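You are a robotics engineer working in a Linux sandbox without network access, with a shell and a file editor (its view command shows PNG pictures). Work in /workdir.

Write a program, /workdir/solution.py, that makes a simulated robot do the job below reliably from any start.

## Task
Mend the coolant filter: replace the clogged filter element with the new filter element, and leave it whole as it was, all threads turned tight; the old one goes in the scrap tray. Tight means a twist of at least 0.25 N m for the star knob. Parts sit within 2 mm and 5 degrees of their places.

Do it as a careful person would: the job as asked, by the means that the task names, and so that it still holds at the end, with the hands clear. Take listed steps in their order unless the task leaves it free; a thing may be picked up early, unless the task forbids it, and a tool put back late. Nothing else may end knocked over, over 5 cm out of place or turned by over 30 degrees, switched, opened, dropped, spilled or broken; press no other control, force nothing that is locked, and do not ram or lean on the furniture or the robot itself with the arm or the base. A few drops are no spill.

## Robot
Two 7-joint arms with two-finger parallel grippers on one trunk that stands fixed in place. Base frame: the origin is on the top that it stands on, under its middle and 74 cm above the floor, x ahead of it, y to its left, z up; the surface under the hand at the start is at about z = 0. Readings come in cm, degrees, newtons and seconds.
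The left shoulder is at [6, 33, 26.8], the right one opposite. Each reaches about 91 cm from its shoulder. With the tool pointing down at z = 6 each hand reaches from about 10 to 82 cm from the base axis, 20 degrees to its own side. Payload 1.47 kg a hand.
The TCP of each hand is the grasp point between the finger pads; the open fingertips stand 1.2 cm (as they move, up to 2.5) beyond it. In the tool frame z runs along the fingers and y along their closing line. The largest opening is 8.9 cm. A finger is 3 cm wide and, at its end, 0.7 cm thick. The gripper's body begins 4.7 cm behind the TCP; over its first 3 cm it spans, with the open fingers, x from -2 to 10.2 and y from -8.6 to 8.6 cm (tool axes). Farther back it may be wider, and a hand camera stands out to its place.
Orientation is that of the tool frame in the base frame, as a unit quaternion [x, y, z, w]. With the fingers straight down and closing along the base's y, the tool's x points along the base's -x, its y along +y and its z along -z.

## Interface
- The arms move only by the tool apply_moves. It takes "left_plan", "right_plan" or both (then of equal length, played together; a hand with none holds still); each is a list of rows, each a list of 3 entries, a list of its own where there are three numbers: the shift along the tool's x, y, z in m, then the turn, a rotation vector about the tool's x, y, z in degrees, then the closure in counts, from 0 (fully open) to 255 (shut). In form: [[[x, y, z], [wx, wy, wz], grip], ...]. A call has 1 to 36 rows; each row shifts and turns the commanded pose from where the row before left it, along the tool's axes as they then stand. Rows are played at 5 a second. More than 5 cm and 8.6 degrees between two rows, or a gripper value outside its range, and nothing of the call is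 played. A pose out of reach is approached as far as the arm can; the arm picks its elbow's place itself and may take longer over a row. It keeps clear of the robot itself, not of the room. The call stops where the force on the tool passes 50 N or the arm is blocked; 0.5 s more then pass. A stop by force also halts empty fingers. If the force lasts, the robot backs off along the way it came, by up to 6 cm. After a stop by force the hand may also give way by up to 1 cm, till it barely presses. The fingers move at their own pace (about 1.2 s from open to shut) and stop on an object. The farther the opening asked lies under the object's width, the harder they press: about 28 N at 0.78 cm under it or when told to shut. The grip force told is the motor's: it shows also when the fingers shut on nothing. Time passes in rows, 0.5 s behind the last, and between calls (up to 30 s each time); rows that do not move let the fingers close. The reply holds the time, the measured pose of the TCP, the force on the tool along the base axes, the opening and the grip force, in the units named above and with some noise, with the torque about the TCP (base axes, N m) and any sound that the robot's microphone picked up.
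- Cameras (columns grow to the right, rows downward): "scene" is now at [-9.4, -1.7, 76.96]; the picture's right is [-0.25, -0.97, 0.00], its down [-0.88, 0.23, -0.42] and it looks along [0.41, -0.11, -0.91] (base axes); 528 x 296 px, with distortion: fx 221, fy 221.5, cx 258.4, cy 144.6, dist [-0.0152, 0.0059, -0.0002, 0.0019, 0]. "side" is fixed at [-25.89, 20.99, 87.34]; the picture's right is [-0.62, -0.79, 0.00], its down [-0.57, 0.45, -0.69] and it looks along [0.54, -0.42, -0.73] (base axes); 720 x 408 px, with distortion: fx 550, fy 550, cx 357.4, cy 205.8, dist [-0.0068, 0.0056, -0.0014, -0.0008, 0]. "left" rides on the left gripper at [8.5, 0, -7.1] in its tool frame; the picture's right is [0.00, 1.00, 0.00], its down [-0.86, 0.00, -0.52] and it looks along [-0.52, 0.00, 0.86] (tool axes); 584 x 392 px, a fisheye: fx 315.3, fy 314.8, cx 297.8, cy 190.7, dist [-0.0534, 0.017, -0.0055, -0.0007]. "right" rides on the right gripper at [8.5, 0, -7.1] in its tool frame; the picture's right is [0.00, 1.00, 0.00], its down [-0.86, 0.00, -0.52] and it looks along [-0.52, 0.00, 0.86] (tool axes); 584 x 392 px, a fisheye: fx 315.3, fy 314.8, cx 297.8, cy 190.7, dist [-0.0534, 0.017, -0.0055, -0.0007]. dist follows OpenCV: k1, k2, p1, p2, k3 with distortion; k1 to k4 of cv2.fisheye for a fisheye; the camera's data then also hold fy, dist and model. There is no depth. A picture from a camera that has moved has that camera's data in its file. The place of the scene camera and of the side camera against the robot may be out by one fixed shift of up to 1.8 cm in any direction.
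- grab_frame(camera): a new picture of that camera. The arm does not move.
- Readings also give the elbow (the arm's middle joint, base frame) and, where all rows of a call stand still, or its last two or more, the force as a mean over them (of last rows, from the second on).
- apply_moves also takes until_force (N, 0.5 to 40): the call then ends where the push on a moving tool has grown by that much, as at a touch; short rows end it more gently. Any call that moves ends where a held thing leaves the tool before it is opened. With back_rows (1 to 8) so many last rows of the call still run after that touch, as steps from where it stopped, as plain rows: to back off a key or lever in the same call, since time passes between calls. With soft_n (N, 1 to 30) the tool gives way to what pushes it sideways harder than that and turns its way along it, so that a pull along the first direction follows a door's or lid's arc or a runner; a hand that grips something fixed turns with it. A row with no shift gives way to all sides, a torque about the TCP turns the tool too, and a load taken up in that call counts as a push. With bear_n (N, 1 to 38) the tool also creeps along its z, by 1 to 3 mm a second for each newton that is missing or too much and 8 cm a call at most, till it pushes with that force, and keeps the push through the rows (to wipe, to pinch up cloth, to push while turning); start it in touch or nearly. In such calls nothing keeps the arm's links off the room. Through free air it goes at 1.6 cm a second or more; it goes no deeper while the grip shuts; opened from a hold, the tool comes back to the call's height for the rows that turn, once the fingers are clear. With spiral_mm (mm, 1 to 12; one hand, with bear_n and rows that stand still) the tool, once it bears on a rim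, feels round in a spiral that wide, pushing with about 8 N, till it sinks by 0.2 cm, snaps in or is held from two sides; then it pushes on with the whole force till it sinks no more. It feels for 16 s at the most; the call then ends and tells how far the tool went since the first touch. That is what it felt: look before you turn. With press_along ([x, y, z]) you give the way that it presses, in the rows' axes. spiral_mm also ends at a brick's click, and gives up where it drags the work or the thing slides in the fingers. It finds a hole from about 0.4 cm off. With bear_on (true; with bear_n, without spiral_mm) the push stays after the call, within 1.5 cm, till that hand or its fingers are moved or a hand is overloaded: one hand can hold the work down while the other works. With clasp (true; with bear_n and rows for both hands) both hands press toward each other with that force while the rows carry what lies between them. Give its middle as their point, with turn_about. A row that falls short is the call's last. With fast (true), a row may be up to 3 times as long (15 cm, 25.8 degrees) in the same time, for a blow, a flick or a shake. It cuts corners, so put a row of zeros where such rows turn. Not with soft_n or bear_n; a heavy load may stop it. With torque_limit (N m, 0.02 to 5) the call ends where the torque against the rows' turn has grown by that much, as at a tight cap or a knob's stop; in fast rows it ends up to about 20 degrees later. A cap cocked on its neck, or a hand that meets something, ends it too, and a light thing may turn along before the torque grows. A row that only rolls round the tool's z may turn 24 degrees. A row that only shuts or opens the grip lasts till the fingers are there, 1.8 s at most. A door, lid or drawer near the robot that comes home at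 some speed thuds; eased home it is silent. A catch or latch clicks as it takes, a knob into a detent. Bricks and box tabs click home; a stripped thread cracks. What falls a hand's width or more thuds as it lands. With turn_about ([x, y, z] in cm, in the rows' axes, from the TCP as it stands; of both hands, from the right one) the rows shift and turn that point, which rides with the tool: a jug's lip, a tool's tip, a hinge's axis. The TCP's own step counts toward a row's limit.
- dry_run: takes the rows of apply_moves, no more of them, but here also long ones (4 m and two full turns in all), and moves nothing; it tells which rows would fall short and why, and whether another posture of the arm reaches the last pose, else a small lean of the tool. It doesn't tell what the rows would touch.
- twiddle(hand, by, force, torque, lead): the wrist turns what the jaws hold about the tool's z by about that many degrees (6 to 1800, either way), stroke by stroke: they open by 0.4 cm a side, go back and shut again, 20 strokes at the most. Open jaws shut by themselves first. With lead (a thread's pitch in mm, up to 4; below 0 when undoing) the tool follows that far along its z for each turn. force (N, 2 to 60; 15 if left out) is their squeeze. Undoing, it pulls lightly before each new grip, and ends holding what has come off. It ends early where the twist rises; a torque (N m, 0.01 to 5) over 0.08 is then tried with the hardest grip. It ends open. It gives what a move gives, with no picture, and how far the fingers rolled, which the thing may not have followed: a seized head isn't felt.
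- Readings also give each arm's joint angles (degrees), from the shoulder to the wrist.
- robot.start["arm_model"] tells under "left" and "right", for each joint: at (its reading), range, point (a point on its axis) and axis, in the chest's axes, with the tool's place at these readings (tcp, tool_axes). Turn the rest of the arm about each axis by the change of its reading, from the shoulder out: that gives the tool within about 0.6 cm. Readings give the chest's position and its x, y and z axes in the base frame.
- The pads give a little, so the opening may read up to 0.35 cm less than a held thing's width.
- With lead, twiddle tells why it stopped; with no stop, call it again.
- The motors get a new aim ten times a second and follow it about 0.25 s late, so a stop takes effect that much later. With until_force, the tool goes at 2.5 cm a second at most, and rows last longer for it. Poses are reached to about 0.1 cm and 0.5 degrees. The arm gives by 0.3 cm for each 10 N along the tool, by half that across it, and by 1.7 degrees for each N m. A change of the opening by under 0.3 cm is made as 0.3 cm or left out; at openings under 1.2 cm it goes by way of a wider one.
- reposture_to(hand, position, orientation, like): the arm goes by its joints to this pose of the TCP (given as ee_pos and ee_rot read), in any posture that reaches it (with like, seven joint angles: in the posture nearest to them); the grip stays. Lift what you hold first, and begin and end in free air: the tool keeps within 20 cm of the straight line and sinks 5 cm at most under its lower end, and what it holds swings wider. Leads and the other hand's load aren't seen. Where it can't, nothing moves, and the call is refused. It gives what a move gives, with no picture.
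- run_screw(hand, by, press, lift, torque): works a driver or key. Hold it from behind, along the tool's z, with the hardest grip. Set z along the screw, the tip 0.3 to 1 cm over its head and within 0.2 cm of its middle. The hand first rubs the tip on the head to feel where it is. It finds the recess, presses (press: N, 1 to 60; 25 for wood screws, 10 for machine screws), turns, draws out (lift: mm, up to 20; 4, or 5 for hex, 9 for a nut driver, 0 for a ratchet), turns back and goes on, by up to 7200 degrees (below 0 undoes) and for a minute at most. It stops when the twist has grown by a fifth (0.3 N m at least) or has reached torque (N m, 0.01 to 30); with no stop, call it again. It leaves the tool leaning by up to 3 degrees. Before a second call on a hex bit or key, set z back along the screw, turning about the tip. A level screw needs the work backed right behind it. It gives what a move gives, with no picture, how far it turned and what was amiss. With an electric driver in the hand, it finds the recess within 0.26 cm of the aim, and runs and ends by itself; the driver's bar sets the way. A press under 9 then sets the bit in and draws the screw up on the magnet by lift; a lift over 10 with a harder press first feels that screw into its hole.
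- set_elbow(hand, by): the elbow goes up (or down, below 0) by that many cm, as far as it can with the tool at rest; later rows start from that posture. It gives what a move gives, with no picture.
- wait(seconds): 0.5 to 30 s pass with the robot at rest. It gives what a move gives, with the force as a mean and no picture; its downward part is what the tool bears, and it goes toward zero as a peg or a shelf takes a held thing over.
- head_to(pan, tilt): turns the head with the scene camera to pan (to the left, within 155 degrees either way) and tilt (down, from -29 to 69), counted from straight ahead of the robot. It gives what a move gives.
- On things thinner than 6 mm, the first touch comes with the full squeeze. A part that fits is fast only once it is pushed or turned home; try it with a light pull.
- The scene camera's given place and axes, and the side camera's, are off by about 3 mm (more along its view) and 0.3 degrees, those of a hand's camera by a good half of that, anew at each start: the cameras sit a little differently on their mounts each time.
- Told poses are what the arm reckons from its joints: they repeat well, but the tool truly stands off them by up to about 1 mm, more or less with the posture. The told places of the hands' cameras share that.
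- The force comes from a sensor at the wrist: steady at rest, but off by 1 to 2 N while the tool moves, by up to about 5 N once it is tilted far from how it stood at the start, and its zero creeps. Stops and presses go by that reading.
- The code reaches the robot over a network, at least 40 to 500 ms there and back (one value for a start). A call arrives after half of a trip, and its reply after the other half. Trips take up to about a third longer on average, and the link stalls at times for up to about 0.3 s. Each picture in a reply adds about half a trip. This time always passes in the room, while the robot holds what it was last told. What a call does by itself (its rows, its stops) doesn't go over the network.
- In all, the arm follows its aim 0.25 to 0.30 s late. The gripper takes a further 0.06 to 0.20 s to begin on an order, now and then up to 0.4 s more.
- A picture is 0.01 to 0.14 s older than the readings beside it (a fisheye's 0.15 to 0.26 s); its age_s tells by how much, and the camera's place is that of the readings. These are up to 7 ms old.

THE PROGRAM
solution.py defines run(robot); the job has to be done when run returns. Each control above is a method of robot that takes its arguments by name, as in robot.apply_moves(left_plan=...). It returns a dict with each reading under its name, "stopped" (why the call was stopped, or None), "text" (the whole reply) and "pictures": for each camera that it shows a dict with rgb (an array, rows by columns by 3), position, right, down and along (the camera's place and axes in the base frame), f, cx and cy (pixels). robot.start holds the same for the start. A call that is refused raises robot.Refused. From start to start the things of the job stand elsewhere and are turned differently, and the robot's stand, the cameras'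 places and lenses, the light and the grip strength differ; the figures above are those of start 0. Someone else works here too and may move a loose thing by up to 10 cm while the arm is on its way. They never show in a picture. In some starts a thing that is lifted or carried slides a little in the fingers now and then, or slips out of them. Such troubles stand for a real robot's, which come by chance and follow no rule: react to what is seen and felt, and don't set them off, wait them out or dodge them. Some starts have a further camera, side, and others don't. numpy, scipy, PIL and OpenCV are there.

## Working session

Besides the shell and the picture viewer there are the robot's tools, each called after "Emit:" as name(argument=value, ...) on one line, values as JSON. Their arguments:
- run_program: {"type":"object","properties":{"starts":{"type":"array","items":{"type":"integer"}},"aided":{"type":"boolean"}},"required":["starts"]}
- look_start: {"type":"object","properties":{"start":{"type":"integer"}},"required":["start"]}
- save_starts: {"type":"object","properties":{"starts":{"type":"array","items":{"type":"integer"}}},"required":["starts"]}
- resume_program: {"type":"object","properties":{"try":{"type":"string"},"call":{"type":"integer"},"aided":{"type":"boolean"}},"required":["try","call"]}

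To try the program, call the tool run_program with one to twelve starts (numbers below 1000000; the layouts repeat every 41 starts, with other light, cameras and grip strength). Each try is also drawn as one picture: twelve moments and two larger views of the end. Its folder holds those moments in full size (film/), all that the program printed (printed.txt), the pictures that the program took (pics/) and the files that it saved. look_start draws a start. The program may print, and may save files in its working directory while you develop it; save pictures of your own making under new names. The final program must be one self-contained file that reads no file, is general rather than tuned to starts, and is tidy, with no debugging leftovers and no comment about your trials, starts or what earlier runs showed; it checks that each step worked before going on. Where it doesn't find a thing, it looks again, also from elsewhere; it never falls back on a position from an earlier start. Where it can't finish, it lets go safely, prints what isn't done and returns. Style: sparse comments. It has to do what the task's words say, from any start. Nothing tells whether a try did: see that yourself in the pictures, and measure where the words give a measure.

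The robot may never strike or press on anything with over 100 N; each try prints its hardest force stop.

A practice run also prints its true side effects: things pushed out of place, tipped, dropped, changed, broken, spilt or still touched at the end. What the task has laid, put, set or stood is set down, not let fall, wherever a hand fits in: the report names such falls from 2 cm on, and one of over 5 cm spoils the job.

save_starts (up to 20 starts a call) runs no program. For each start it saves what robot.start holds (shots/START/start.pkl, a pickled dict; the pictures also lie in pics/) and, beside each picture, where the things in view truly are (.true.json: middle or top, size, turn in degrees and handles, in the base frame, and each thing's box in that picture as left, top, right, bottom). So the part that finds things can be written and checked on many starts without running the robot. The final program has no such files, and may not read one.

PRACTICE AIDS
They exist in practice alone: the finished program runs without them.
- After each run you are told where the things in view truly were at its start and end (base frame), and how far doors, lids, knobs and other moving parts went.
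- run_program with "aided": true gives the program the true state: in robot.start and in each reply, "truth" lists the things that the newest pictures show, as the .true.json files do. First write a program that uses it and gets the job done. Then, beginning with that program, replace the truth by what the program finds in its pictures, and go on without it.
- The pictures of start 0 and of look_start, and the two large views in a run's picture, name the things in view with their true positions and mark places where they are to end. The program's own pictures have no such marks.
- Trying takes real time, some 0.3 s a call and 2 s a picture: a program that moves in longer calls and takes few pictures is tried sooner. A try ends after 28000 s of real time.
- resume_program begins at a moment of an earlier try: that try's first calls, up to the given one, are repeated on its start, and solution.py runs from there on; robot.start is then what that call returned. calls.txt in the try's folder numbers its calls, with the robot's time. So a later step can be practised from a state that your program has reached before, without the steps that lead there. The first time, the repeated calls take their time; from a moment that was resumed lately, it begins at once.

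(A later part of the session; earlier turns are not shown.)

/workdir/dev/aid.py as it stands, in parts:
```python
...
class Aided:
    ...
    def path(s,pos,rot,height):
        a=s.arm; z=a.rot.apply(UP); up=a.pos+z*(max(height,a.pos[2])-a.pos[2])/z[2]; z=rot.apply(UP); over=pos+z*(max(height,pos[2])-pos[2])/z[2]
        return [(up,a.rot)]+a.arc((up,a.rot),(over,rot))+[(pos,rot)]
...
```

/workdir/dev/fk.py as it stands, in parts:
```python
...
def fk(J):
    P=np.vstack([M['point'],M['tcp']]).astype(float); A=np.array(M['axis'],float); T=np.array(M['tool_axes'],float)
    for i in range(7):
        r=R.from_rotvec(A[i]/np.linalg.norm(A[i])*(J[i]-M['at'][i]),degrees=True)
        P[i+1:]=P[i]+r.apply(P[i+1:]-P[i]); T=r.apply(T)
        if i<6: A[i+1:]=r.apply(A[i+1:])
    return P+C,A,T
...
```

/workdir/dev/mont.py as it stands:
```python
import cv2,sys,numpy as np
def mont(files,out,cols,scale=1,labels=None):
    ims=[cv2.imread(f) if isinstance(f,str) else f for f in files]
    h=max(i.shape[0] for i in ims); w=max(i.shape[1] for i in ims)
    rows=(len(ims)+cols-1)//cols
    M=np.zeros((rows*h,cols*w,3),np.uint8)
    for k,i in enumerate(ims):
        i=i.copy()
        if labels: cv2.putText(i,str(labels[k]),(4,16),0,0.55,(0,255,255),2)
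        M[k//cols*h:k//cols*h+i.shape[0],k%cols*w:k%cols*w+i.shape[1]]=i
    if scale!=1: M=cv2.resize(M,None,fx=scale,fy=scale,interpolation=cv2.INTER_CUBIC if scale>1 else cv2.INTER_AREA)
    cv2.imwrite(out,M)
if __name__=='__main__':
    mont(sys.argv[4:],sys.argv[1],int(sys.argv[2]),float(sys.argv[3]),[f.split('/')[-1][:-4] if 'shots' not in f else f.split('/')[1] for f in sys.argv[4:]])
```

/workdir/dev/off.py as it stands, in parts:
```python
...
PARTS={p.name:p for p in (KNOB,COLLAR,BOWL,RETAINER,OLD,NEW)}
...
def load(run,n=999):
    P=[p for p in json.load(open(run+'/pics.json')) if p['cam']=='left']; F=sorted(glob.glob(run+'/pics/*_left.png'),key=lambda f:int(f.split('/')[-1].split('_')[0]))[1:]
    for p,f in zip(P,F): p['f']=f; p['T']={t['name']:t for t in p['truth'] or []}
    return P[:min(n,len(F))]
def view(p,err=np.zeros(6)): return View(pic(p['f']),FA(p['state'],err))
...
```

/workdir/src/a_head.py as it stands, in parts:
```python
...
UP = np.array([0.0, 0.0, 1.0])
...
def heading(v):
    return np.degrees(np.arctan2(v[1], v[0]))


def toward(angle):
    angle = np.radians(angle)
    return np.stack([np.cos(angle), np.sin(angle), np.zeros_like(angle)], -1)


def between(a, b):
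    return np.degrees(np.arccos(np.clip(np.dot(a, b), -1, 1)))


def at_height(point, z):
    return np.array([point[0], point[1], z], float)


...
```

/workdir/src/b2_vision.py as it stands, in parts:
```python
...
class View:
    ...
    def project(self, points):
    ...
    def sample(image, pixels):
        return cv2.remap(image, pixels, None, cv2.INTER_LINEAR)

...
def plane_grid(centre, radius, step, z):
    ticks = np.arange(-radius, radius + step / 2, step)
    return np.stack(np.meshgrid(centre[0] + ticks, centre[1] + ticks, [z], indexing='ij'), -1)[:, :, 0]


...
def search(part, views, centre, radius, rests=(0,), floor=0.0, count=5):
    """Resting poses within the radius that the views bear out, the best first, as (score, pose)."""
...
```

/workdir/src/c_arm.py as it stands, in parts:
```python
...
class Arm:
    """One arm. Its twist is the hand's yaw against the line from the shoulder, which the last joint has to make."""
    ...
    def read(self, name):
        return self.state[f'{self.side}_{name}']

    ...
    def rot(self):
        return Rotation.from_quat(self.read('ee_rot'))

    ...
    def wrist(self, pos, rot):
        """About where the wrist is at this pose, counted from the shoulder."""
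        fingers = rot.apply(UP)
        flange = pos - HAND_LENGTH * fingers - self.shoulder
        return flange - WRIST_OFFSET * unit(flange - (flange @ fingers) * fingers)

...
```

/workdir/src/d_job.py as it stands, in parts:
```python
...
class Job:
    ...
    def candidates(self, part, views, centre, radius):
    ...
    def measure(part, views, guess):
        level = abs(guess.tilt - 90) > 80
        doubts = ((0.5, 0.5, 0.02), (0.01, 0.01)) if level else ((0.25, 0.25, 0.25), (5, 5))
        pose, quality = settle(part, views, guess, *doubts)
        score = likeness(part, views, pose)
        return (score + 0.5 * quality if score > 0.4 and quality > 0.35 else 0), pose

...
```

```bash
cd /workdir; cat dev/off.py; cat dev/crop.py; cat dev/fk.py | head -60; python3 - <<'E'
import json,glob
for s in (0,1,2,3):
    f=sorted(glob.glob(f'shots/{s}/pics/*scene.true.json'))[0]
    d=json.load(open(f)); d=d if isinstance(d,list) else d.get('things',d)
    for t in d:
        if s==0 or 'tray' in t['name'] or 'head' in t['name'] or 'base' in t['name']: print(s,{k:v for k,v in t.items() if k!='box'})
E
```

```text
import json,glob,time,sys
for f in ('a_head','b1_parts','b2_vision','c_arm','d_job'): exec(open(f'/workdir/src/{f}.py').read())
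from mont import mont
np.set_printoptions(precision=2,suppress=True,linewidth=170)
PARTS={p.name:p for p in (KNOB,COLLAR,BOWL,RETAINER,OLD,NEW)}
class FA:
    def __init__(s,st,err,side='left'): s.pos=np.array(st[side+'_ee_pos']); s.rot=Rotation.from_quat(st[side+'_ee_rot']); s.width=st[side+'_gripper_width']; s.camera_error=err
def pic(f):
    p=json.load(open(f[:-4]+'.json')); p['rgb']=cv2.imread(f)[...,::-1].copy(); return p
def load(run,n=999):
    P=[p for p in json.load(open(run+'/pics.json')) if p['cam']=='left']; F=sorted(glob.glob(run+'/pics/*_left.png'),key=lambda f:int(f.split('/')[-1].split('_')[0]))[1:]
    for p,f in zip(P,F): p['f']=f; p['T']={t['name']:t for t in p['truth'] or []}
    return P[:min(n,len(F))]
def view(p,err=np.zeros(6)): return View(pic(p['f']),FA(p['state'],err))
def draw(v,part,pose,half=None,n=330,mask=True):
    c=pose.at(part.height/2); half=half or np.hypot(part.radius,part.height/2)*1.35
    px=v.project(c[None])[0]; h=int(half/np.linalg.norm(c-v.eye)*v.focal[0])+1; k=n/(2*h)
    M=np.array([[k,0,n/2-k*px[0]],[0,k,n/2-k*px[1]]]); im=cv2.warpAffine((255*(v.rgb/255)**.6).astype(np.uint8)[...,::-1],M,(n,n),flags=cv2.INTER_CUBIC)
    if mask:
        m=cv2.warpAffine(v.clear,M,(n,n))<.5; im[cv2.morphologyEx(m.astype(np.uint8),cv2.MORPH_GRADIENT,np.ones((2,2)))>0]=(255,0,255)
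    for q in v.project(outline(part,pose,v.eye)[0]): cv2.circle(im,tuple(int(round(x)) for x in M@[*q,1]),1,(0,255,255),-1)
    return im
import sys; sys.path.insert(0,'dev')
exec(open('dev/off.py').read())
# args: run:call:partword:half
ims=[]
for a in sys.argv[1:]:
    run,n,word,half=a.split(':'); P=load('runs/'+run); p=min(P,key=lambda p:abs(p['n']-int(n))); v=view(p,np.array(p['err']))
    name=[k for k in PARTS if word in k][0]; t=[q['T'][name] for q in sorted(P,key=lambda q:abs(q['n']-p['n'])) if name in q['T']][0]
    c=np.array(t['centre']); px=v.project(c[None])[0]; h=int(float(half)/np.linalg.norm(c-v.eye)*v.focal[0])+1; N=300; k=N/(2*h)
    im=cv2.warpAffine((255*(v.rgb/255)**.7).astype(np.uint8)[...,::-1],np.array([[k,0,N/2-k*px[0]],[0,k,N/2-k*px[1]]]),(N,N),flags=cv2.INTER_CUBIC)
    cv2.putText(im,f"{run[9:]} #{p['n']} t{t['tilt']}",(3,14),0,.5,(0,255,255),1); ims.append(im)
mont(ims,'my_k.png',4)
import pickle,glob,numpy as np,re,sys
from scipy.spatial.transform import Rotation as R
np.set_printoptions(precision=1,suppress=True,linewidth=200)
s=pickle.load(open(sorted(glob.glob('shots/*/start.pkl'))[0],'rb')); M=s['arm_model']['left']; C=np.array(s['chest position'])
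def fk(J):
    P=np.vstack([M['point'],M['tcp']]).astype(float); A=np.array(M['axis'],float); T=np.array(M['tool_axes'],float)
    for i in range(7):
        r=R.from_rotvec(A[i]/np.linalg.norm(A[i])*(J[i]-M['at'][i]),degrees=True)
        P[i+1:]=P[i]+r.apply(P[i+1:]-P[i]); T=r.apply(T)
        if i<6: A[i+1:]=r.apply(A[i+1:])
    return P+C,A,T
def link_pts(J):
    P,A,T=fk(J); w=P[4]; ax=A[4]; corner=w+((P[3]-w)@ax)*ax
    return P[3],corner,w,P[7]
if __name__=='__main__':
    for J in ([90,-37,-57,166,-14,3,-33],[88,-39,-50,163,-13,8,-30],[85,-42,-48,164,-14,10,-29],[101,-14,-62,167,-13,-8,-14],[170,-20,-126,165,7,-26,-32],[23,-18,35,139,12,56,78],[61,63,30,24,-26,96,-82]):
        print(J,*link_pts(J), 'wrist dist',np.linalg.norm(link_pts(J)[2]-[6,33,26.8]).round(1))
    for f in sorted(glob.glob('runs/016_*/log.txt')):
        Js=[eval(m) for m in re.findall(r' l .* J (\[[^\]]*\])',open(f).read())]
        L=np.array([link_pts(J) for J in Js]); Js=np.array(Js)
        print(f[5:17],'corner min',L[:,1].min(0),'max',L[:,1].max(0),'J4',Js[:,3].min(),Js[:,3].max(),'J2',Js[:,1].min(),Js[:,1].max(),'J3',Js[:,2].min(),Js[:,2].max())
0 {'name': 'new filter element', 'centre': [12.4, -24.2, 3.2], 'size': [4.4, 4.4, 6.4], 'yaw': -130.0, 'tilt': 0, 'foot_top_z': [0.0, 6.4]}
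0 {'name': 'filter bowl', 'centre': [14.1, -0.7, 8.1], 'size': [5.8, 5.8, 9.4], 'yaw': -45.0, 'tilt': 0, 'foot_top_z': [3.4, 12.8]}
0 {'name': 'sealing collar', 'centre': [14.1, -0.7, 13.2], 'size': [2.4, 2.4, 0.8], 'yaw': -45.0, 'tilt': 0, 'foot_top_z': [12.8, 13.6]}
0 {'name': 'star knob', 'centre': [14.1, -0.7, 14.8], 'size': [3.9, 3.8, 2.5], 'yaw': -45.0, 'tilt': 0, 'foot_top_z': [13.6, 16.1]}
0 {'name': 'filter scrap', 'top': [30.8, -11.7, 0.4], 'size': [12.3, 10.8], 'yaw': 175.0}
0 {'name': 'leaflet', 'centre': [45.1, 15.7, 13.3], 'size': [42.0, 19.3, 26.5], 'yaw': -56.0, 'tilt': 0, 'foot_top_z': [0.0, 26.5]}
0 {'name': 'white plug', 'centre': [40.0, -34.2, 0.6], 'size': [1.4, 1.2, 4.0], 'yaw': -45.0, 'tilt': 90, 'foot_top_z': [0.0, 1.2]}
0 {'name': 'red plug', 'centre': [43.9, -38.1, 0.6], 'size': [1.4, 1.2, 4.0], 'yaw': -45.0, 'tilt': 90, 'foot_top_z': [0.0, 1.2]}
0 {'name': 'yellow plug', 'centre': [47.8, -42.0, 0.6], 'size': [1.4, 1.2, 4.0], 'yaw': -45.0, 'tilt': 90, 'foot_top_z': [0.0, 1.2]}
0 {'name': 'white air tube', 'centre': [50.1, -23.9, 0.4], 'corners': [[41.4, -32.9, 0.6], [59.0, -15.2, 0.6], [59.0, -15.2, 0.6], [41.4, -32.9, 0.6]], 'top_z': 0.6}
0 {'name': 'red air tube', 'centre': [53.9, -27.8, 0.4], 'corners': [[45.3, -36.8, 0.6], [62.9, -19.1, 0.6], [62.9, -19.1, 0.6], [45.3, -36.8, 0.6]], 'top_z': 0.6}
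0 {'name': 'yellow air tube', 'centre': [57.8, -31.7, 0.4], 'corners': [[49.1, -40.7, 0.6], [66.8, -23.0, 0.6], [66.8, -23.0, 0.6], [49.1, -40.7, 0.6]], 'top_z': 0.6}
0 {'name': 'scrap tray', 'centre': [30.8, -11.7, 1.5], 'size': [13.0, 11.5, 3.0], 'yaw': 175.0, 'tilt': 0, 'foot_top_z': [0.0, 3.0]}
0 {'name': 'white plug', 'centre': [60.4, -13.9, 0.6], 'size': [1.4, 1.2, 4.0], 'yaw': -45.0, 'tilt': 90, 'foot_top_z': [0.0, 1.2]}
0 {'name': 'red plug', 'centre': [64.3, -17.7, 0.6], 'size': [1.4, 1.2, 4.0], 'yaw': -45.0, 'tilt': 90, 'foot_top_z': [0.0, 1.2]}
0 {'name': 'yellow plug', 'centre': [68.2, -21.6, 0.6], 'size': [1.4, 1.2, 4.0], 'yaw': -45.0, 'tilt': 90, 'foot_top_z': [0.0, 1.2]}
1 {'name': 'scrap tray', 'centre': [32.8, -31.0, 1.5], 'size': [13.0, 11.5, 3.0], 'yaw': -97.0, 'tilt': 0, 'foot_top_z': [0.0, 3.0]}
2 {'name': 'scrap tray', 'centre': [22.3, 27.9, 1.5], 'size': [13.0, 11.5, 3.0], 'yaw': -123.0, 'tilt': 0, 'foot_top_z': [0.0, 3.0]}
3 {'name': 'scrap tray', 'centre': [27.4, -20.3, 1.5], 'size': [13.0, 11.5, 3.0], 'yaw': -88.0, 'tilt': 0, 'foot_top_z': [0.0, 3.0]}
```

```bash
cd /workdir; cat > dev/base1.py <<'E'
import sys; sys.path.insert(0,'dev')
exec(open('dev/off.py').read())
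ims=[]
for run in ('016_start1','017_start4','017_start9'):
    P=load('runs/'+run)[:6]; err=np.array(load('runs/'+run)[8]['err'])
    t=[p['T']['filter bowl'] for p in P if 'filter bowl' in p['T']][0]; c=at_height(t['centre'],0); print(run,t['yaw'])
    for p in P[3:6]:
        v=view(p,err)
        for z in (3.4,0.4)[:1 if p is not P[5] else 2]:
            g=plane_grid((0,0),9,0.06,z); g=c+Rotation.from_euler('z',t['yaw'],degrees=True).apply(g.reshape(-1,3)).reshape(g.shape)
            im=(255*(v.sample(v.rgb,v.project(g))/255)**.6).astype(np.uint8)[...,::-1].copy()
            for k in range(0,301,50): im[k,::6]=(0,255,255); im[::6,k]=(0,255,255)
            ims.append(im)
mont(ims,'my_k.png',4)
E
python3 dev/base1.py; python3 - <<'E'
import json,glob
o=[]
for s in range(40):
    f=sorted(glob.glob(f'shots/{s}/pics/*scene.true.json'))[0]
    d=json.load(open(f)); d=d if isinstance(d,list) else d.get('things',d)
    o+=[(s,t['centre'][:2],t['yaw']) for t in d if t['name']=='filter bowl']
print(o)
E
```

```text
016_start1 -90.0
017_start4 -90.0
017_start9 -90.0
[(0, [14.1, -0.7], -45.0), (1, [29.5, -10.5], -90.0), (2, [29.5, 49.5], -90.0), (3, [19.5, -0.5], -90.0), (4, [19.5, -0.5], -90.0), (5, [14.5, -10.5], -90.0), (6, [19.5, -0.5], -90.0), (7, [19.5, -0.5], -90.0), (8, [24.5, -5.5], -90.0), (9, [29.5, -10.5], -90.0), (10, [29.5, -10.5], -90.0), (11, [24.5, -5.5], -90.0), (12, [29.5, -10.5], -90.0), (13, [19.5, -0.5], -90.0), (14, [14.1, -0.7], -45.0), (15, [24.5, -5.5], -90.0), (16, [24.5, -5.5], -90.0), (17, [19.5, -0.5], -90.0), (18, [29.5, 49.5], -90.0), (19, [14.1, -0.7], -45.0), (20, [29.5, -10.5], -90.0), (21, [24.5, -5.5], -90.0), (22, [17.7, -4.2], -45.0), (23, [19.5, -0.5], -90.0), (24, [24.5, -5.5], -90.0), (25, [14.1, -0.7], -45.0), (26, [19.5, -0.5], -90.0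), (27, [19.5, -0.5], -90.0), (28, [24.5, -5.5], -90.0), (29, [29.5, -10.5], -90.0), (30, [24.5, -5.5], -90.0), (31, [29.5, 49.5], -90.0), (32, [24.5, -5.5], -90.0), (33, [19.5, -0.5], -90.0), (34, [19.5, -0.5], -90.0), (35, [19.5, -0.5], -90.0), (36, [19.5, -0.5], -90.0), (37, [19.5, -0.5], -90.0), (38, [19.5, -0.5], -90.0), (39, [29.5, -10.5], -90.0)]
```

View /workdir/my_k.png

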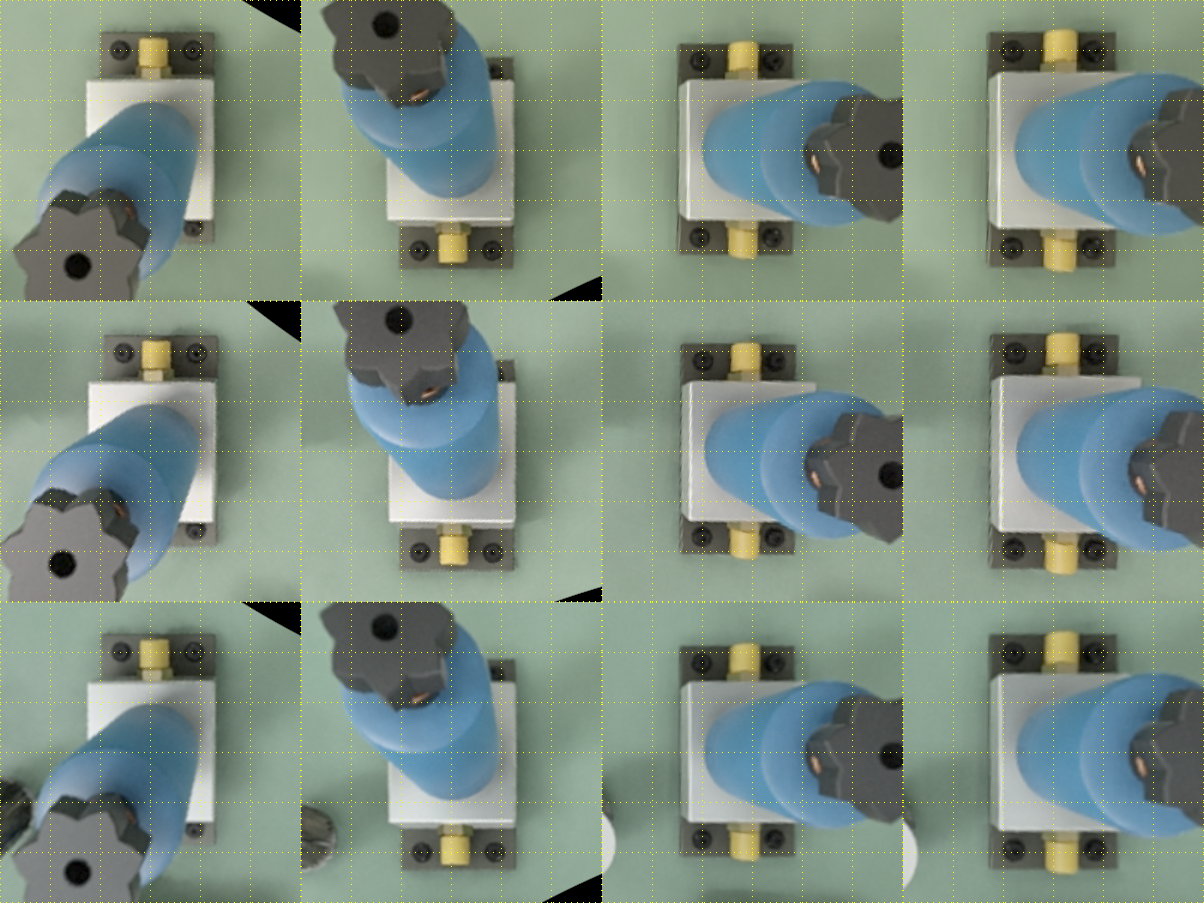

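```bash
cd /workdir; cat > dev/el1.py <<'E'
import sys; sys.path.insert(0,'dev')
exec(open('dev/off.py').read())
import re,pickle
from fk import fk,s as S
class R: start=S
arm=Arm(R,'left')
def pred(pos,rot):
    w=arm.wrist(pos,rot); span=np.linalg.norm(w)
    rise=np.arcsin(w[2]/span)+np.arccos(np.clip((29.8**2+span**2-35.1**2)/(2*29.8*span),-1,1))
    return 29.8*(np.cos(rise)*toward(heading(w))+np.sin(rise)*UP), w
for run in sorted(glob.glob('runs/016_*'))+sorted(glob.glob('runs/017_*')):
    rows=[]
    for l in open(run+'/log.txt'):
        m=re.search(r' l .* J (\[[^\]]*\])',l)
        if not m: continue
        P,A,T=fk(eval(m.group(1))); rot=Rotation.from_matrix(T.T); e,w=pred(P[7],rot); me=P[3]-arm.shoulder
        n=toward(heading(w)+90); rows.append((me@n,(me-e)@toward(heading(w)),(me-e)[1],between(rot.apply(UP),-UP),me[1],e[1]))
    r=np.array(rows); v=r[:,3]<10; inp=abs(r[:,0])<4
    try:
        free=pickle.load(open(run+'/ck1.pkl','rb'))[1]['free'][0]; c=plane_grid((25,0),100,1.0,0); ax=pickle.load(open(run+'/ck1.pkl','rb'))[1]['rest']['axis']
        f=cv2.morphologyEx(free.astype(np.uint8),cv2.MORPH_OPEN,np.ones((3,3)))>0
        ext=[c[f&(c[...,0]>a)&(c[...,0]<b)][:,1].max(initial=0) for a,b in ((-10,15),(-10,35),(-100,200))]
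    except Exception as ex: ext=ex; ax=[0,0]
    print(run[5:],np.round(ax[:2]),'ext',np.array(ext),'oop vert',np.percentile(r[v,0],[0,5,50,95,100]).round(),'radial err',np.percentile(r[inp,1],[0,50,100]).round(1),'yerr',np.percentile(r[v,2],[50,95,100]).round(1),'max y',r[:,4].max().round(),'pred',r[:,5].max().round())
E
python3 dev/el1.py
```

```text
016_start0 [14. -1.] ext [72. 72. 72.] oop vert [-11.  -9.  -1.   4.   7.] radial err [-0.  -0.   0.2] yerr [-0.1  1.   2.3] max y 9.0 pred 9.0
016_start1 [ 29. -10.] ext [47. 47. 47.] oop vert [-2. -0.  1.  2.  3.] radial err [-0.  -0.   0.4] yerr [0.5 1.1 1.3] max y -1.0 pred -0.0
016_start13 [19. -0.] ext [57. 57. 57.] oop vert [-7. -6. -0.  4.  6.] radial err [-0.  -0.   0.1] yerr [-0.2  1.4  1.8] max y 6.0 pred 6.0
016_start15 [25. -6.] ext [52. 52. 52.] oop vert [-7. -2. -0.  5.  7.] radial err [-0.3 -0.  13.6] yerr [-0.2  2.   2.8] max y 7.0 pred 19.0
016_start17 [20. -0.] ext [57. 57. 57.] oop vert [-10.  -6.  -1.   3.  14.] radial err [-0.  -0.   0.1] yerr [-0.4  0.8  3.5] max y 6.0 pred 6.0
016_start18 [30. 50.] ext [100. 100. 100.] oop vert [-12.  -8.  -0.  10.  12.] radial err [-0.  -0.   0.1] yerr [-0.   8.7 10.7] max y 7.0 pred 7.0
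016_start25 [14. -1.] ext [73. 73. 73.] oop vert [-9. -8. -1.  4.  5.] radial err [-0.  -0.   0.1] yerr [-0.1  0.9  1. ] max y 9.0 pred 8.0
016_start26 [19. -1.] ext [57. 57. 57.] oop vert [-8. -5. -1.  3.  5.] radial err [-0.3 -0.   0.1] yerr [-0.3  1.   1.5] max y 17.0 pred 7.0
016_start3 [20. -1.] ext [57. 58. 58.] oop vert [-8. -6. -0.  5.  6.] radial err [-0.  -0.   0.1] yerr [-0.2  0.9  2. ] max y 6.0 pred 6.0
016_start31 [29. 49.] ext [100. 100. 100.] oop vert [-13. -10.   2.  15.  23.] radial err [-0.1 -0.   0.2] yerr [ 0.7 10.8 23.2] max y 26.0 pred 19.0
016_start32 [25. -5.] ext [52. 52. 52.] oop vert [-8. -2. -1.  6.  8.] radial err [-0.2 -0.   0.5] yerr [-0.2  2.1  4.8] max y 0.0 pred 1.0
016_start8 [24. -6.] ext [53. 53. 53.] oop vert [-7. -3. -1.  6.  8.] radial err [-0.1 -0.   0. ] yerr [-0.4  1.5  2.8] max y 2.0 pred 3.0
017_start1 [ 29. -10.] ext [47. 47. 47.] oop vert [-3. -1.  1.  4.  7.] radial err [-1.7 -0.   0.2] yerr [0.5 1.4 2.6] max y 1.0 pred 1.0
017_start16 [24. -6.] ext [52. 52. 53.] oop vert [-4. -2. -1.  0.  1.] radial err [-0.7 -0.   0.1] yerr [-0.4  0.1  0.5] max y 13.0 pred 11.0
017_start20 [ 30. -11.] ext [46. 47. 47.] oop vert [-2. -1.  1.  2.  6.] radial err [-1.5 -0.  13.1] yerr [0.3 1.1 2.7] max y 7.0 pred 7.0
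017_start22 [18. -4.] ext [70. 70. 70.] oop vert [-6. -3. -0.  3.  4.] radial err [-1.1 -0.   0.1] yerr [-0.1  0.6  0.8] max y 5.0 pred 4.0
017_start28 [25. -5.] ext [53. 53. 53.] oop vert [-3. -1. -0.  4. 12.] radial err [-1.3 -0.   0.1] yerr [-0.   1.2  2.6] max y 6.0 pred 5.0
017_start36 [19. -1.] ext [58. 58. 58.] oop vert [-15.  -6.  -0.   3.  26.] radial err [-2.2 -0.   0.2] yerr [-0.2  1.2  6.7] max y 11.0 pred 7.0
017_start39 [ 29. -11.] ext [47. 47. 47.] oop vert [-13.  -4.   0.   3.   5.] radial err [-1.2 -0.   0.2] yerr [0.2 1.4 2.8] max y 1.0 pred 1.0
017_start4 [20. -1.] ext [57. 57. 57.] oop vert [-10.  -5.  -0.   4.   5.] radial err [-1.9 -0.   0.1] yerr [-0.1  0.9  2.3] max y 8.0 pred 7.0
017_start43 [30. 49.] ext [100. 100. 100.] oop vert [-19.  -8.   1.  15.  20.] radial err [-0.   0.   0.2] yerr [ 0.7 13.9 18.4] max y 11.0 pred -0.0
017_start6 [20. -1.] ext [57. 57. 57.] oop vert [-12.  -7.  -1.   3.   4.] radial err [-5.6 -0.   0.2] yerr [-0.4  0.6  1.4] max y 15.0 pred 8.0
017_start7 [19. -0.] ext [58. 58. 58.] oop vert [-7. -5. -0.  4. 20.] radial err [-1.9 -0.   0.1] yerr [-0.1  2.3  9.5] max y 14.0 pred 6.0
017_start9 [ 30. -10.] ext [47. 47. 47.] oop vert [-3. -1.  0.  2.  3.] radial err [-3.4 -0.   0.2] yerr [0.1 0.6 2.6] max y 6.0 pred 2.0
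```

```bash
cd /workdir; cat dev/k4.py | head -30; grep -h "inspect" runs/017_*/notes.txt | cut -c1-150 | head -70
```

```text
import sys; sys.path.insert(0,'dev')
exec(open('dev/off.py').read())
ims=[];ms=[]
for run,ns in (('017_start43',(30,35,38)),('016_start18',(None,))):
  P=load('runs/'+run)
  for n in ns:
    p=[p for p in P if (p['n']==n if n else 'confirm' in p['label'])][0]; v=view(p,np.array(p['err']))
    g=standing([29.5,49.48,13.6]); pose,q=settle(KNOB,[v],g,(.04,.04,.4),(.01,.01))
    print(run,p['n'],round(likeness(KNOB,[v],g),2),pose.foot,round(q,2))
    ims.append(draw(v,KNOB,pose,4.5,n=280))
    rgb=v.rgb; v.rgb=np.dstack([v.maps['black']]*3)*255; ms.append(draw(v,KNOB,pose,4.5,n=280))
    px=v.project(np.array([[29.5+1.2,49.48,16.1],[29.5,49.48+1.2,16.1],[29.5-1.2,49.48,16.1]])).astype(int)
    log=np.log(cv2.GaussianBlur(rgb,(0,0),1.5)+4); u,w,l=log[...,0]-log[...,1],log[...,2]-log[...,1],log.mean(-1); gr=(u<-.1)&(w<-.08)&(w>-.5)&(l>3.4)
    print(gr.sum(),[np.median(c[gr]).round(2) for c in (u,w,l)],[np.array([c[y,x]-np.median(c[gr]) for c in (u,w,l)]) for x,y in px])
cv2.imwrite('my_k.png',np.vstack([np.hstack(ims),np.hstack(ms)]))
[120 t225]   inspect sealing collar [35.38  1.16  0.4 ] -> [35.39  1.15  0.38] err [-0.11 -0.05 -0.02] tilt 0/0
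[154 t282]   inspect filter bowl [36.4   2.51  2.9 ] -> [36.54  2.51  3.74] err [-0.06 -0.09  0.14] tilt 90/90
[210 t381]   inspect clogged filter element [ 30.6  -31.04   2.6 ] -> [ 30.72 -30.94   2.66] err [-0.08  0.06  0.06] tilt 89/90
[346 t584]   inspect filter bowl [39.93  7.98  4.7 ] -> [39.94  7.96  4.72] err [-0.16  0.06  0.02] tilt 0/0
[380 t642]   inspect filter bowl [44.71 32.82  2.9 ] -> [44.62 32.51  3.  ] err [-0.18 -0.19  0.1 ] tilt 89/90
[532 t900]   inspect clogged filter element [ 29.94 -32.54   2.6 ] -> [ 30.67 -30.95   2.67] err [-0.13  0.05  0.07] tilt 91/90
[100 t227]   inspect star knob [ 21.54 -11.28   1.84] -> None truth ([-26.3, 11.5, -72.7], 180)
[109 t251]   inspect star knob [ 26.82 -10.88   1.84] -> None truth ([-26.3, 11.5, -72.7], 180)
[127 t294]   inspect star knob [27.3   0.52  1.45] -> None truth ([-26.3, 11.5, -72.7], 180)
[136 t317]   inspect star knob [26.32 -3.25  1.45] -> None truth ([-26.3, 11.5, -72.7], 180)
[154 t369]   inspect star knob [22.31 -1.7   1.84] -> [22.07 -0.5   1.14] err [ 48.37 -12.    73.84] tilt 53/180
[100 t201]   inspect star knob [54.1  10.89  1.45] -> [53.96 11.49  1.24] err [ 0.06  0.09 -0.06] tilt 180/180
[214 t392]   inspect new filter element [ 39.73 -14.2    2.2 ] -> [ 39.62 -14.16   2.31] err [0.02 0.04 0.11] tilt 90/90
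[297 t560]   inspect element retainer [29.23  7.18  1.28] -> [29.25  7.12  0.99] err [ 0.05  0.02 -0.01] tilt 180/180
[120 t223]   inspect sealing collar [29.39 -1.03  0.4 ] -> [29.37 -1.09  0.38] err [-0.03 -0.09 -0.02] tilt 0/0
[174 t326]   inspect element retainer [ 12.16 -12.22   1.28] -> [ 12.08 -12.18   1.  ] err [-0.02 -0.08  0.  ] tilt 0/0
[274 t496]   inspect filter bowl [40.36 -9.07  2.9 ] -> [40.21 -9.01  3.01] err [ 0.01 -0.01  0.11] tilt 90/90
[331 t588]   inspect filter bowl [36.92 -3.91  4.7 ] -> [37.01 -3.97  4.72] err [ 0.01 -0.07  0.02] tilt 0/0
[353 t635]   inspect filter bowl [ 41.74 -10.17   4.7 ] -> [ 41.75 -10.13   4.74] err [-0.05 -0.03  0.04] tilt 0/0
[98 t194]   inspect star knob [ 22.09 -10.98   1.84] -> None truth ([13.2, -1.1, 1.9], 90)
[104 t216]   inspect star knob [12.43 -0.95  1.84] -> [13.06 -0.87  1.74] err [-0.14  0.23 -0.16] tilt 88/90
[272 t487]   inspect element retainer [ 24.23 -16.2    1.28] -> [ 24.29 -16.09   1.  ] err [-0.01  0.01  0.  ] tilt 0/0
[354 t627]   inspect sealing collar [ 15.24 -10.75   0.4 ] -> [ 15.24 -10.76   0.38] err [-0.06  0.04 -0.02] tilt 0/180
[402 t707]   inspect star knob [12.92 -1.07  1.84] -> [12.76 -1.31  1.94] err [-0.24 -0.01  0.04] tilt 81/90
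[431 t763]   inspect star knob [12.96 -1.14  1.84] -> [12.95 -1.21  1.88] err [-0.05  0.09 -0.02] tilt 89/90
[100 t210]   inspect star knob [27.83 -5.1   1.84] -> [27.66 -4.4   1.54] err [-0.04  0.1   0.04] tilt 52/50
[136 t282]   inspect sealing collar [30.91  6.24  0.4 ] -> [30.91  6.19  0.4 ] err [-0.09 -0.01 -0.  ] tilt 0/0
[210 t413]   inspect clogged filter element [ 27.3  -22.32   2.6 ] -> [ 27.34 -22.22   2.72] err [ 0.04 -0.02  0.22] tilt 90/90
[254 t504]   inspect new filter element [ 8.11 -4.11  2.2 ] -> [ 8.41 -4.16  2.37] err [-0.09  0.04  0.17] tilt 90/90
[288 t548]   inspect new filter element [ 8.34 -4.22  2.2 ] -> [ 8.4  -4.16  2.34] err [-0.1   0.04  0.14] tilt 91/90
[320 t586]   inspect new filter element [ 8.39 -4.28  2.2 ] -> [ 8.4  -4.17  2.36] err [-0.1   0.03  0.16] tilt 91/90
[353 t623]   inspect new filter element [ 8.28 -4.18  2.2 ] -> [ 8.4  -4.17  2.35] err [-0.1   0.03  0.15] tilt 91/90
[388 t674]   inspect new filter element [ 8.43 -4.29  2.2 ] -> [ 8.42 -4.16  2.38] err [-0.08  0.04  0.18] tilt 89/90
[420 t710]   inspect new filter element [ 8.41 -4.28  2.2 ] -> [ 8.39 -4.16  2.32] err [-0.11  0.04  0.12] tilt 90/90
[452 t747]   inspect new filter element [ 8.38 -4.28  2.2 ] -> [ 8.4  -4.16  2.34] err [-0.1   0.04  0.14] tilt 89/90
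[487 t800]   inspect new filter element [ 8.35 -4.24  2.2 ] -> [ 8.42 -4.17  2.4 ] err [-0.08  0.03  0.2 ] tilt 91/90
[100 t200]   inspect star knob [ 18.86 -18.49   1.45] -> [ 18.82 -18.47   1.45] err [-0.08  0.03 -0.05] tilt 51/48
[175 t330]   inspect element retainer [39.97 -3.82  1.28] -> [39.85 -3.94  0.98] err [-0.05 -0.14 -0.02] tilt 4/0
[220 t406]   inspect new filter element [ 46.16 -35.02   2.2 ] -> [ 46.36 -35.15   2.07] err [ 0.06 -0.35 -0.13] tilt 90/90
[390 t666]   inspect element retainer [ 42.21 -10.7    1.46] -> [ 42.12 -10.86   1.38] err [-0.08 -0.06 -0.12] tilt 123/124
[493 t801]   inspect element retainer [  9.95 -19.05   1.  ] -> [ 10.12 -18.99   1.  ] err [-0.08  0.01  0.  ] tilt 0/0
[619 t990]   inspect star knob [ 18.85 -18.95   1.45] -> [ 18.91 -18.91   1.45] err [ 0.01 -0.01 -0.05] tilt 50/47
[102 t236]   inspect star knob [32.9  -6.25  1.45] -> [32.9  -5.96  1.49] err [-0.   -0.06 -0.01] tilt 52/50
[198 t414]   inspect clogged filter element [ 29.79 -19.48   3.6 ] -> [ 29.83 -19.45   3.61] err [ 0.03 -0.05  0.01] tilt 0/0
[289 t585]   inspect filter bowl [33.57 11.85  2.9 ] -> [33.68 12.17  2.96] err [ 0.08 -0.03  0.06] tilt 91/90
[375 t743]   inspect sealing collar [25.27  2.11  1.2 ] -> [25.03  1.72  0.39] err [ 0.03 -0.08 -0.01] tilt 0/180
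[51 t112]   inspect star knob [27.28 55.17  1.25] -> None truth ([29.5, 49.5, 14.8], 0)
[57 t130]   inspect star knob [31.55 43.82  2.24] -> None truth ([29.5, 49.5, 14.8], 0)
[75 t170]   inspect star knob [32.14 54.96  1.84] -> [31.98 54.97  2.11] err [  2.48   5.47 -12.69] tilt 95/0
[93 t221]   inspect star knob [31.84 54.96  1.25] -> [31.96 54.98  2.1 ] err [  2.46   5.48 -12.7 ] tilt 95/0
[115 t284]   inspect star knob [31.82 54.97  1.25] -> [31.97 55.02  2.03] err [  2.47   5.52 -12.77] tilt 95/0
[133 t338]   inspect star knob [31.41 54.92  1.45] -> [31.94 55.06  1.87] err [  2.44   5.56 -12.93] tilt 95/0
[151 t394]   inspect star knob [31.9  55.05  1.25] -> [31.98 55.08  1.99] err [  2.48   5.58 -12.81] tilt 95/0
[173 t458]   inspect star knob [31.51 55.06  1.45] -> None truth ([29.5, 49.5, 14.8], 0)
[182 t476]   inspect star knob [26.91 55.16  1.84] -> [27.11 54.98  2.14] err [ -2.39   5.48 -12.66] tilt 93/0
[200 t530]   inspect star knob [27.19 55.16  1.25] -> [27.13 55.04  2.3 ] err [ -2.37   5.54 -12.5 ] tilt 94/0
[219 t577]   inspect star knob [27.21 55.12  1.25] -> [27.13 55.01  2.35] err [ -2.37   5.51 -12.45] tilt 94/0
[241 t640]   inspect star knob [27.21 55.09  1.25] -> [27.1  54.98  2.  ] err [ -2.4    5.48 -12.8 ] tilt 95/0
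[94 t197]   inspect star knob [41.28 -0.18  1.45] -> [40.76 -0.17  1.49] err [-0.04 -0.07 -0.01] tilt 104/48
[129 t269]   inspect sealing collar [30.42 -5.44  0.4 ] -> [30.4  -5.47  0.39] err [ 0.   -0.07 -0.01] tilt 0/0
[162 t330]   inspect filter bowl [29.72  5.69  4.7 ] -> [29.71  5.74  4.72] err [ 0.01 -0.06  0.02] tilt 0/0
[260 t510]   inspect element retainer [ 14.52 -10.51   1.  ] -> [ 14.59 -10.46   1.  ] err [-0.01 -0.06  0.  ] tilt 0/0
[352 t663]   inspect star knob [41.43  0.15  1.45] -> [40.88 -0.16  1.5 ] err [ 0.08 -0.06  0.  ] tilt 49/48
[100 t210]   inspect star knob [ 30.65 -12.68   1.84] -> [ 30.56 -12.68   1.25] err [-0.04  0.02 -0.05] tilt 180/180
[136 t279]   inspect sealing collar [31.43  7.36  0.4 ] -> [31.42  7.32  0.38] err [-0.08  0.02 -0.02] tilt 0/0
[236 t428]   inspect new filter element [  2.  -13.6   3.2] -> [  2.05 -13.65   3.21] err [-0.05  0.05  0.01] tilt 0/0
[296 t559]   inspect element retainer [33.14  4.53  1.28] -> [32.99  4.48  1.02] err [-0.01 -0.02  0.02] tilt 3/0
[100 t198]   inspect star knob [29.78 -1.7   1.45] -> [30.32 -1.34  1.24] err [ 0.02  0.06 -0.06] tilt 180/180
[135 t270]   inspect sealing collar [ 19.61 -10.93   0.4 ] -> [ 19.62 -10.9    0.38] err [ 0.02  0.   -0.02] tilt 0/0
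[268 t491]   inspect filter bowl [48.19 33.93  2.9 ] -> [48.2  33.67  2.89] err [-0.    0.07 -0.01] tilt 89/90
```

```bash
cd /workdir; grep -n "retainer" runs/017_start20/notes.txt | cut -c1-170 | head -40; cat dev/fk3.py
```

```text
23:[140 t266] STEP 4 take off the element retainer  real 579
24:[144 t270]   confirm element retainer True [ 29.56 -10.51  11.  ] err [ 0.06 -0.01  0.  ] tilt 0/0
25:[151 t280]   took element retainer w 2.07 [ 29.55 -10.52  11.  ] err [0.05 0.08 0.  ] tilt 0/0 seen-taken [-0.12  0.02 -0.01] 1.1
26:[155 t286]   load element retainer w 2.07 [38.02  1.02  7.95] err [ 0.02  0.12 -0.05] tilt 0/0  
27:[160 t292]   confirm element retainer True [37.93  0.99  1.  ] err [0.03 0.09 0.  ] tilt 0/0
48:[262 t480] STEP 7 fit the element retainer  real 1010
49:[266 t485]   confirm element retainer True [37.92  1.    1.  ] err [ 0.02  0.1  -0.  ] tilt 0/0
50:[273 t495]   took element retainer w 2.04 [37.93  1.01  1.  ] err [ 0.03  0.11 -0.  ] tilt 0/0 seen-taken [-0.39  0.06  0.3 ] 1.5
51:[278 t504] DROP element retainer at [ 29.58 -10.52  19.01]
53:[297 t560]   inspect element retainer [29.23  7.18  1.28] -> [29.25  7.12  0.99] err [ 0.05  0.02 -0.01] tilt 180/180
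54:[297 t560] seek element retainer [29.25  7.12  0.99] err [ 0.05  0.02 -0.01] tilt 180/180
55:[312 t585]   confirm element retainer True [29.11  6.99  0.99] err [-0.09 -0.11 -0.01] tilt 180/180
56:[319 t594]   took element retainer w 3.77 [29.09  7.01  0.99] err [-0.11 -0.09 -0.01] tilt 180/180 seen-taken [-0.02 -0.01 -0.17] -1.1
57:[330 t609]   load element retainer w 3.77 [38.01  1.01  8.47] err [ 0.11  0.01 -0.13] tilt 124/124  
58:[335 t616]   confirm element retainer True [37.73  0.88  1.46] err [0.03 0.08 0.06] tilt 127/128
64:[353 t634]   confirm element retainer True [37.75  0.79  1.46] err [ 0.05 -0.01  0.06] tilt 130/128
65:[357 t640]   took element retainer w 3.74 [37.74  0.79  1.46] err [ 0.04 -0.01  0.06] tilt 130/128 seen-taken [-0.14  0.01  0.03] -0.1
66:[365 t650]   load element retainer w 3.74 [37.92  0.97  8.51] err [0.02 0.07 0.01] tilt 124/123  
67:[370 t656]   confirm element retainer True [38.12  0.93  1.46] err [0.02 0.03 0.06] tilt 129/128
68:[381 t674]   confirm element retainer True [38.13  0.96  1.46] err [0.03 0.06 0.06] tilt 130/128
69:[388 t684]   took element retainer w 3.74 [38.08  1.    1.46] err [-0.02 -0.    0.06] tilt 130/128 seen-taken [-0.11 -0.05  0.12] 4.8
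70:[394 t691]   load element retainer w 3.63 [37.9   1.01  8.44] err [-0.    0.01 -0.06] tilt 124/123  
71:[399 t698]   confirm element retainer True [38.15  1.03  1.46] err [0.05 0.03 0.06] tilt 129/128
72:Stopped: the element retainer could not be brought to its place
73:Not done: fit the element retainer; fit the filter bowl; fit the sealing collar; fit the star knob; check that the clogged element is in the tray
import sys; sys.path.insert(0,'dev')
from fk import *
np.set_printoptions(precision=2,suppress=True,linewidth=200)
for wall,J in ((47.5,[42,-18,-15,155,75,55,-129]),(52.5,[36,-49,9,154,42,53,-64]),(52.5,[66,-38,-8,139,10,57,-37]),(47.5,[49,-29,3,157,12,13,-13]),(57.5,[90,-37,-57,166,-14,3,-33]),(57.5,[85,-42,-48,164,-14,10,-29])):
    P,A,T=fk(J); e,c,w,t=link_pts(J); print(wall,'elbow',e,'gap',round(wall-e[1],1),'corner gap',round(wall-c[1],1),'axis',A[3],'wrist',w-[6,33,26.8],round(np.hypot(*(w-[6,33,0])[:2]),1))
print('smallest margins in all runs')
walls={(29.5,-10.5):47.5,(14.5,-10.5):47.5,(24.5,-5.5):52.5,(19.5,-0.5):57.5}
for f in sorted(glob.glob('runs/01[467]_*/log.txt')):
    txt=open(f).read(); m=re.search(r'axis \[ *([-\d.]+) +([-\d.]+)',txt)
    if not m: continue
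    ax=np.array([float(m[1]),float(m[2])]); wall=[w for k,w in walls.items() if np.linalg.norm(ax-k)<1]
    if not wall: continue
    rows=re.findall(r'\n(\d+) (\S+) \S+ l .* J (\[[^\]]*\])',txt)
    g=[(wall[0]-link_pts(eval(J))[0][1],n,who) for n,who,J in rows]; g.sort()
    print(f[5:17],wall[0],[(round(a,1),n,w[-28:]) for a,n,w in g[:1]], 'first 60 calls',round(min(a for a,n,w in g if int(n)<60),1))
```

```bash
cd /workdir; cat > dev/k5.py <<'E'
import sys; sys.path.insert(0,'dev')
exec(open('dev/off.py').read())
import re,pickle
from fk import s as S
class R: start=S
for run in sorted(glob.glob('runs/01[67]_*')):
    P=load(run); ax=pickle.load(open(run+'/ck1.pkl','rb'))[1]['rest']; last=-99; o=[]
    for l in open(run+'/notes.txt'):
        m=re.match(r'\[(\d+) t\d+\] +inspect (.*?) \[(.*?)\] -> (None|\[.*?\] err \[(.*?)\])',l)
        if not m or not m[5]: continue
        n=int(m[1]); part=PARTS[m[2]]; place=np.array(m[3].split(),float); err=np.linalg.norm(np.array(m[5].split(),float))
        ps=[p for p in P if 'inspect' in p['label'] and max(last,n-14)<p['n']<=n][-3:]; last=n
        if len(ps)<2 or len(o)>4: continue
        j=Job(R); j.axis=ax['axis']; j.tray=ax['tray']; vs=[view(p,np.array(p['err'])) for p in ps]
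        fits=[j.measure(part,vs,pose) for _,pose in j.candidates(part,vs,place,4)[:5]]
        o.append(f"{part.name.split()[-1][:4]}{'!' if err>2 else ''} {max([f[0] for f in fits]+[0]):.2f}")
    print(run[5:],o,flush=True)
E
time python3 dev/k5.py
```

```text
016_start0 ['reta 1.26']
016_start1 []
016_start13 ['elem 1.20', 'knob 1.24']
016_start15 ['knob 1.22']
016_start17 []
016_start18 ['bowl 1.38']
016_start25 []
016_start26 ['knob 1.10', 'knob 1.12', 'knob 1.10', 'knob 1.14']
016_start3 []
016_start31 ['elem 1.21', 'bowl 1.36']
016_start32 []
016_start8 []
017_start1 ['coll 1.30', 'bowl 1.33', 'elem 1.17', 'bowl 1.32', 'bowl 1.38']
017_start16 ['knob! 0.61']
017_start20 ['knob 1.20', 'elem 1.11', 'reta 1.28']
017_start22 ['coll 1.30', 'reta 1.31', 'bowl 1.36', 'bowl 1.38', 'bowl 1.35']
017_start28 ['knob 1.08', 'reta 1.30', 'coll 1.26', 'knob 1.01', 'knob 1.10']
017_start36 ['knob 1.22', 'coll 1.30', 'elem 1.14', 'elem 1.02', 'elem 0.99']
017_start39 ['knob 1.24', 'reta 1.32', 'reta 1.24', 'knob 1.24']
017_start4 ['knob 1.26', 'elem 1.17', 'bowl 1.33', 'coll 0.74']
017_start43 ['knob! 0.74', 'knob! 0.61', 'knob! 0.00', 'knob! 0.00', 'knob! 0.00']
017_start6 ['coll 1.31', 'bowl 1.36', 'reta 1.28', 'knob 1.12']
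017_start7 ['knob 1.21', 'coll 1.32', 'elem 1.26', 'reta 1.33']
017_start9 ['knob 1.16', 'coll 1.13', 'bowl 1.31', 'coll 1.28', 'coll 1.31']
real	6m10.904s
user	5m57.859s
sys	0m1.094s
```

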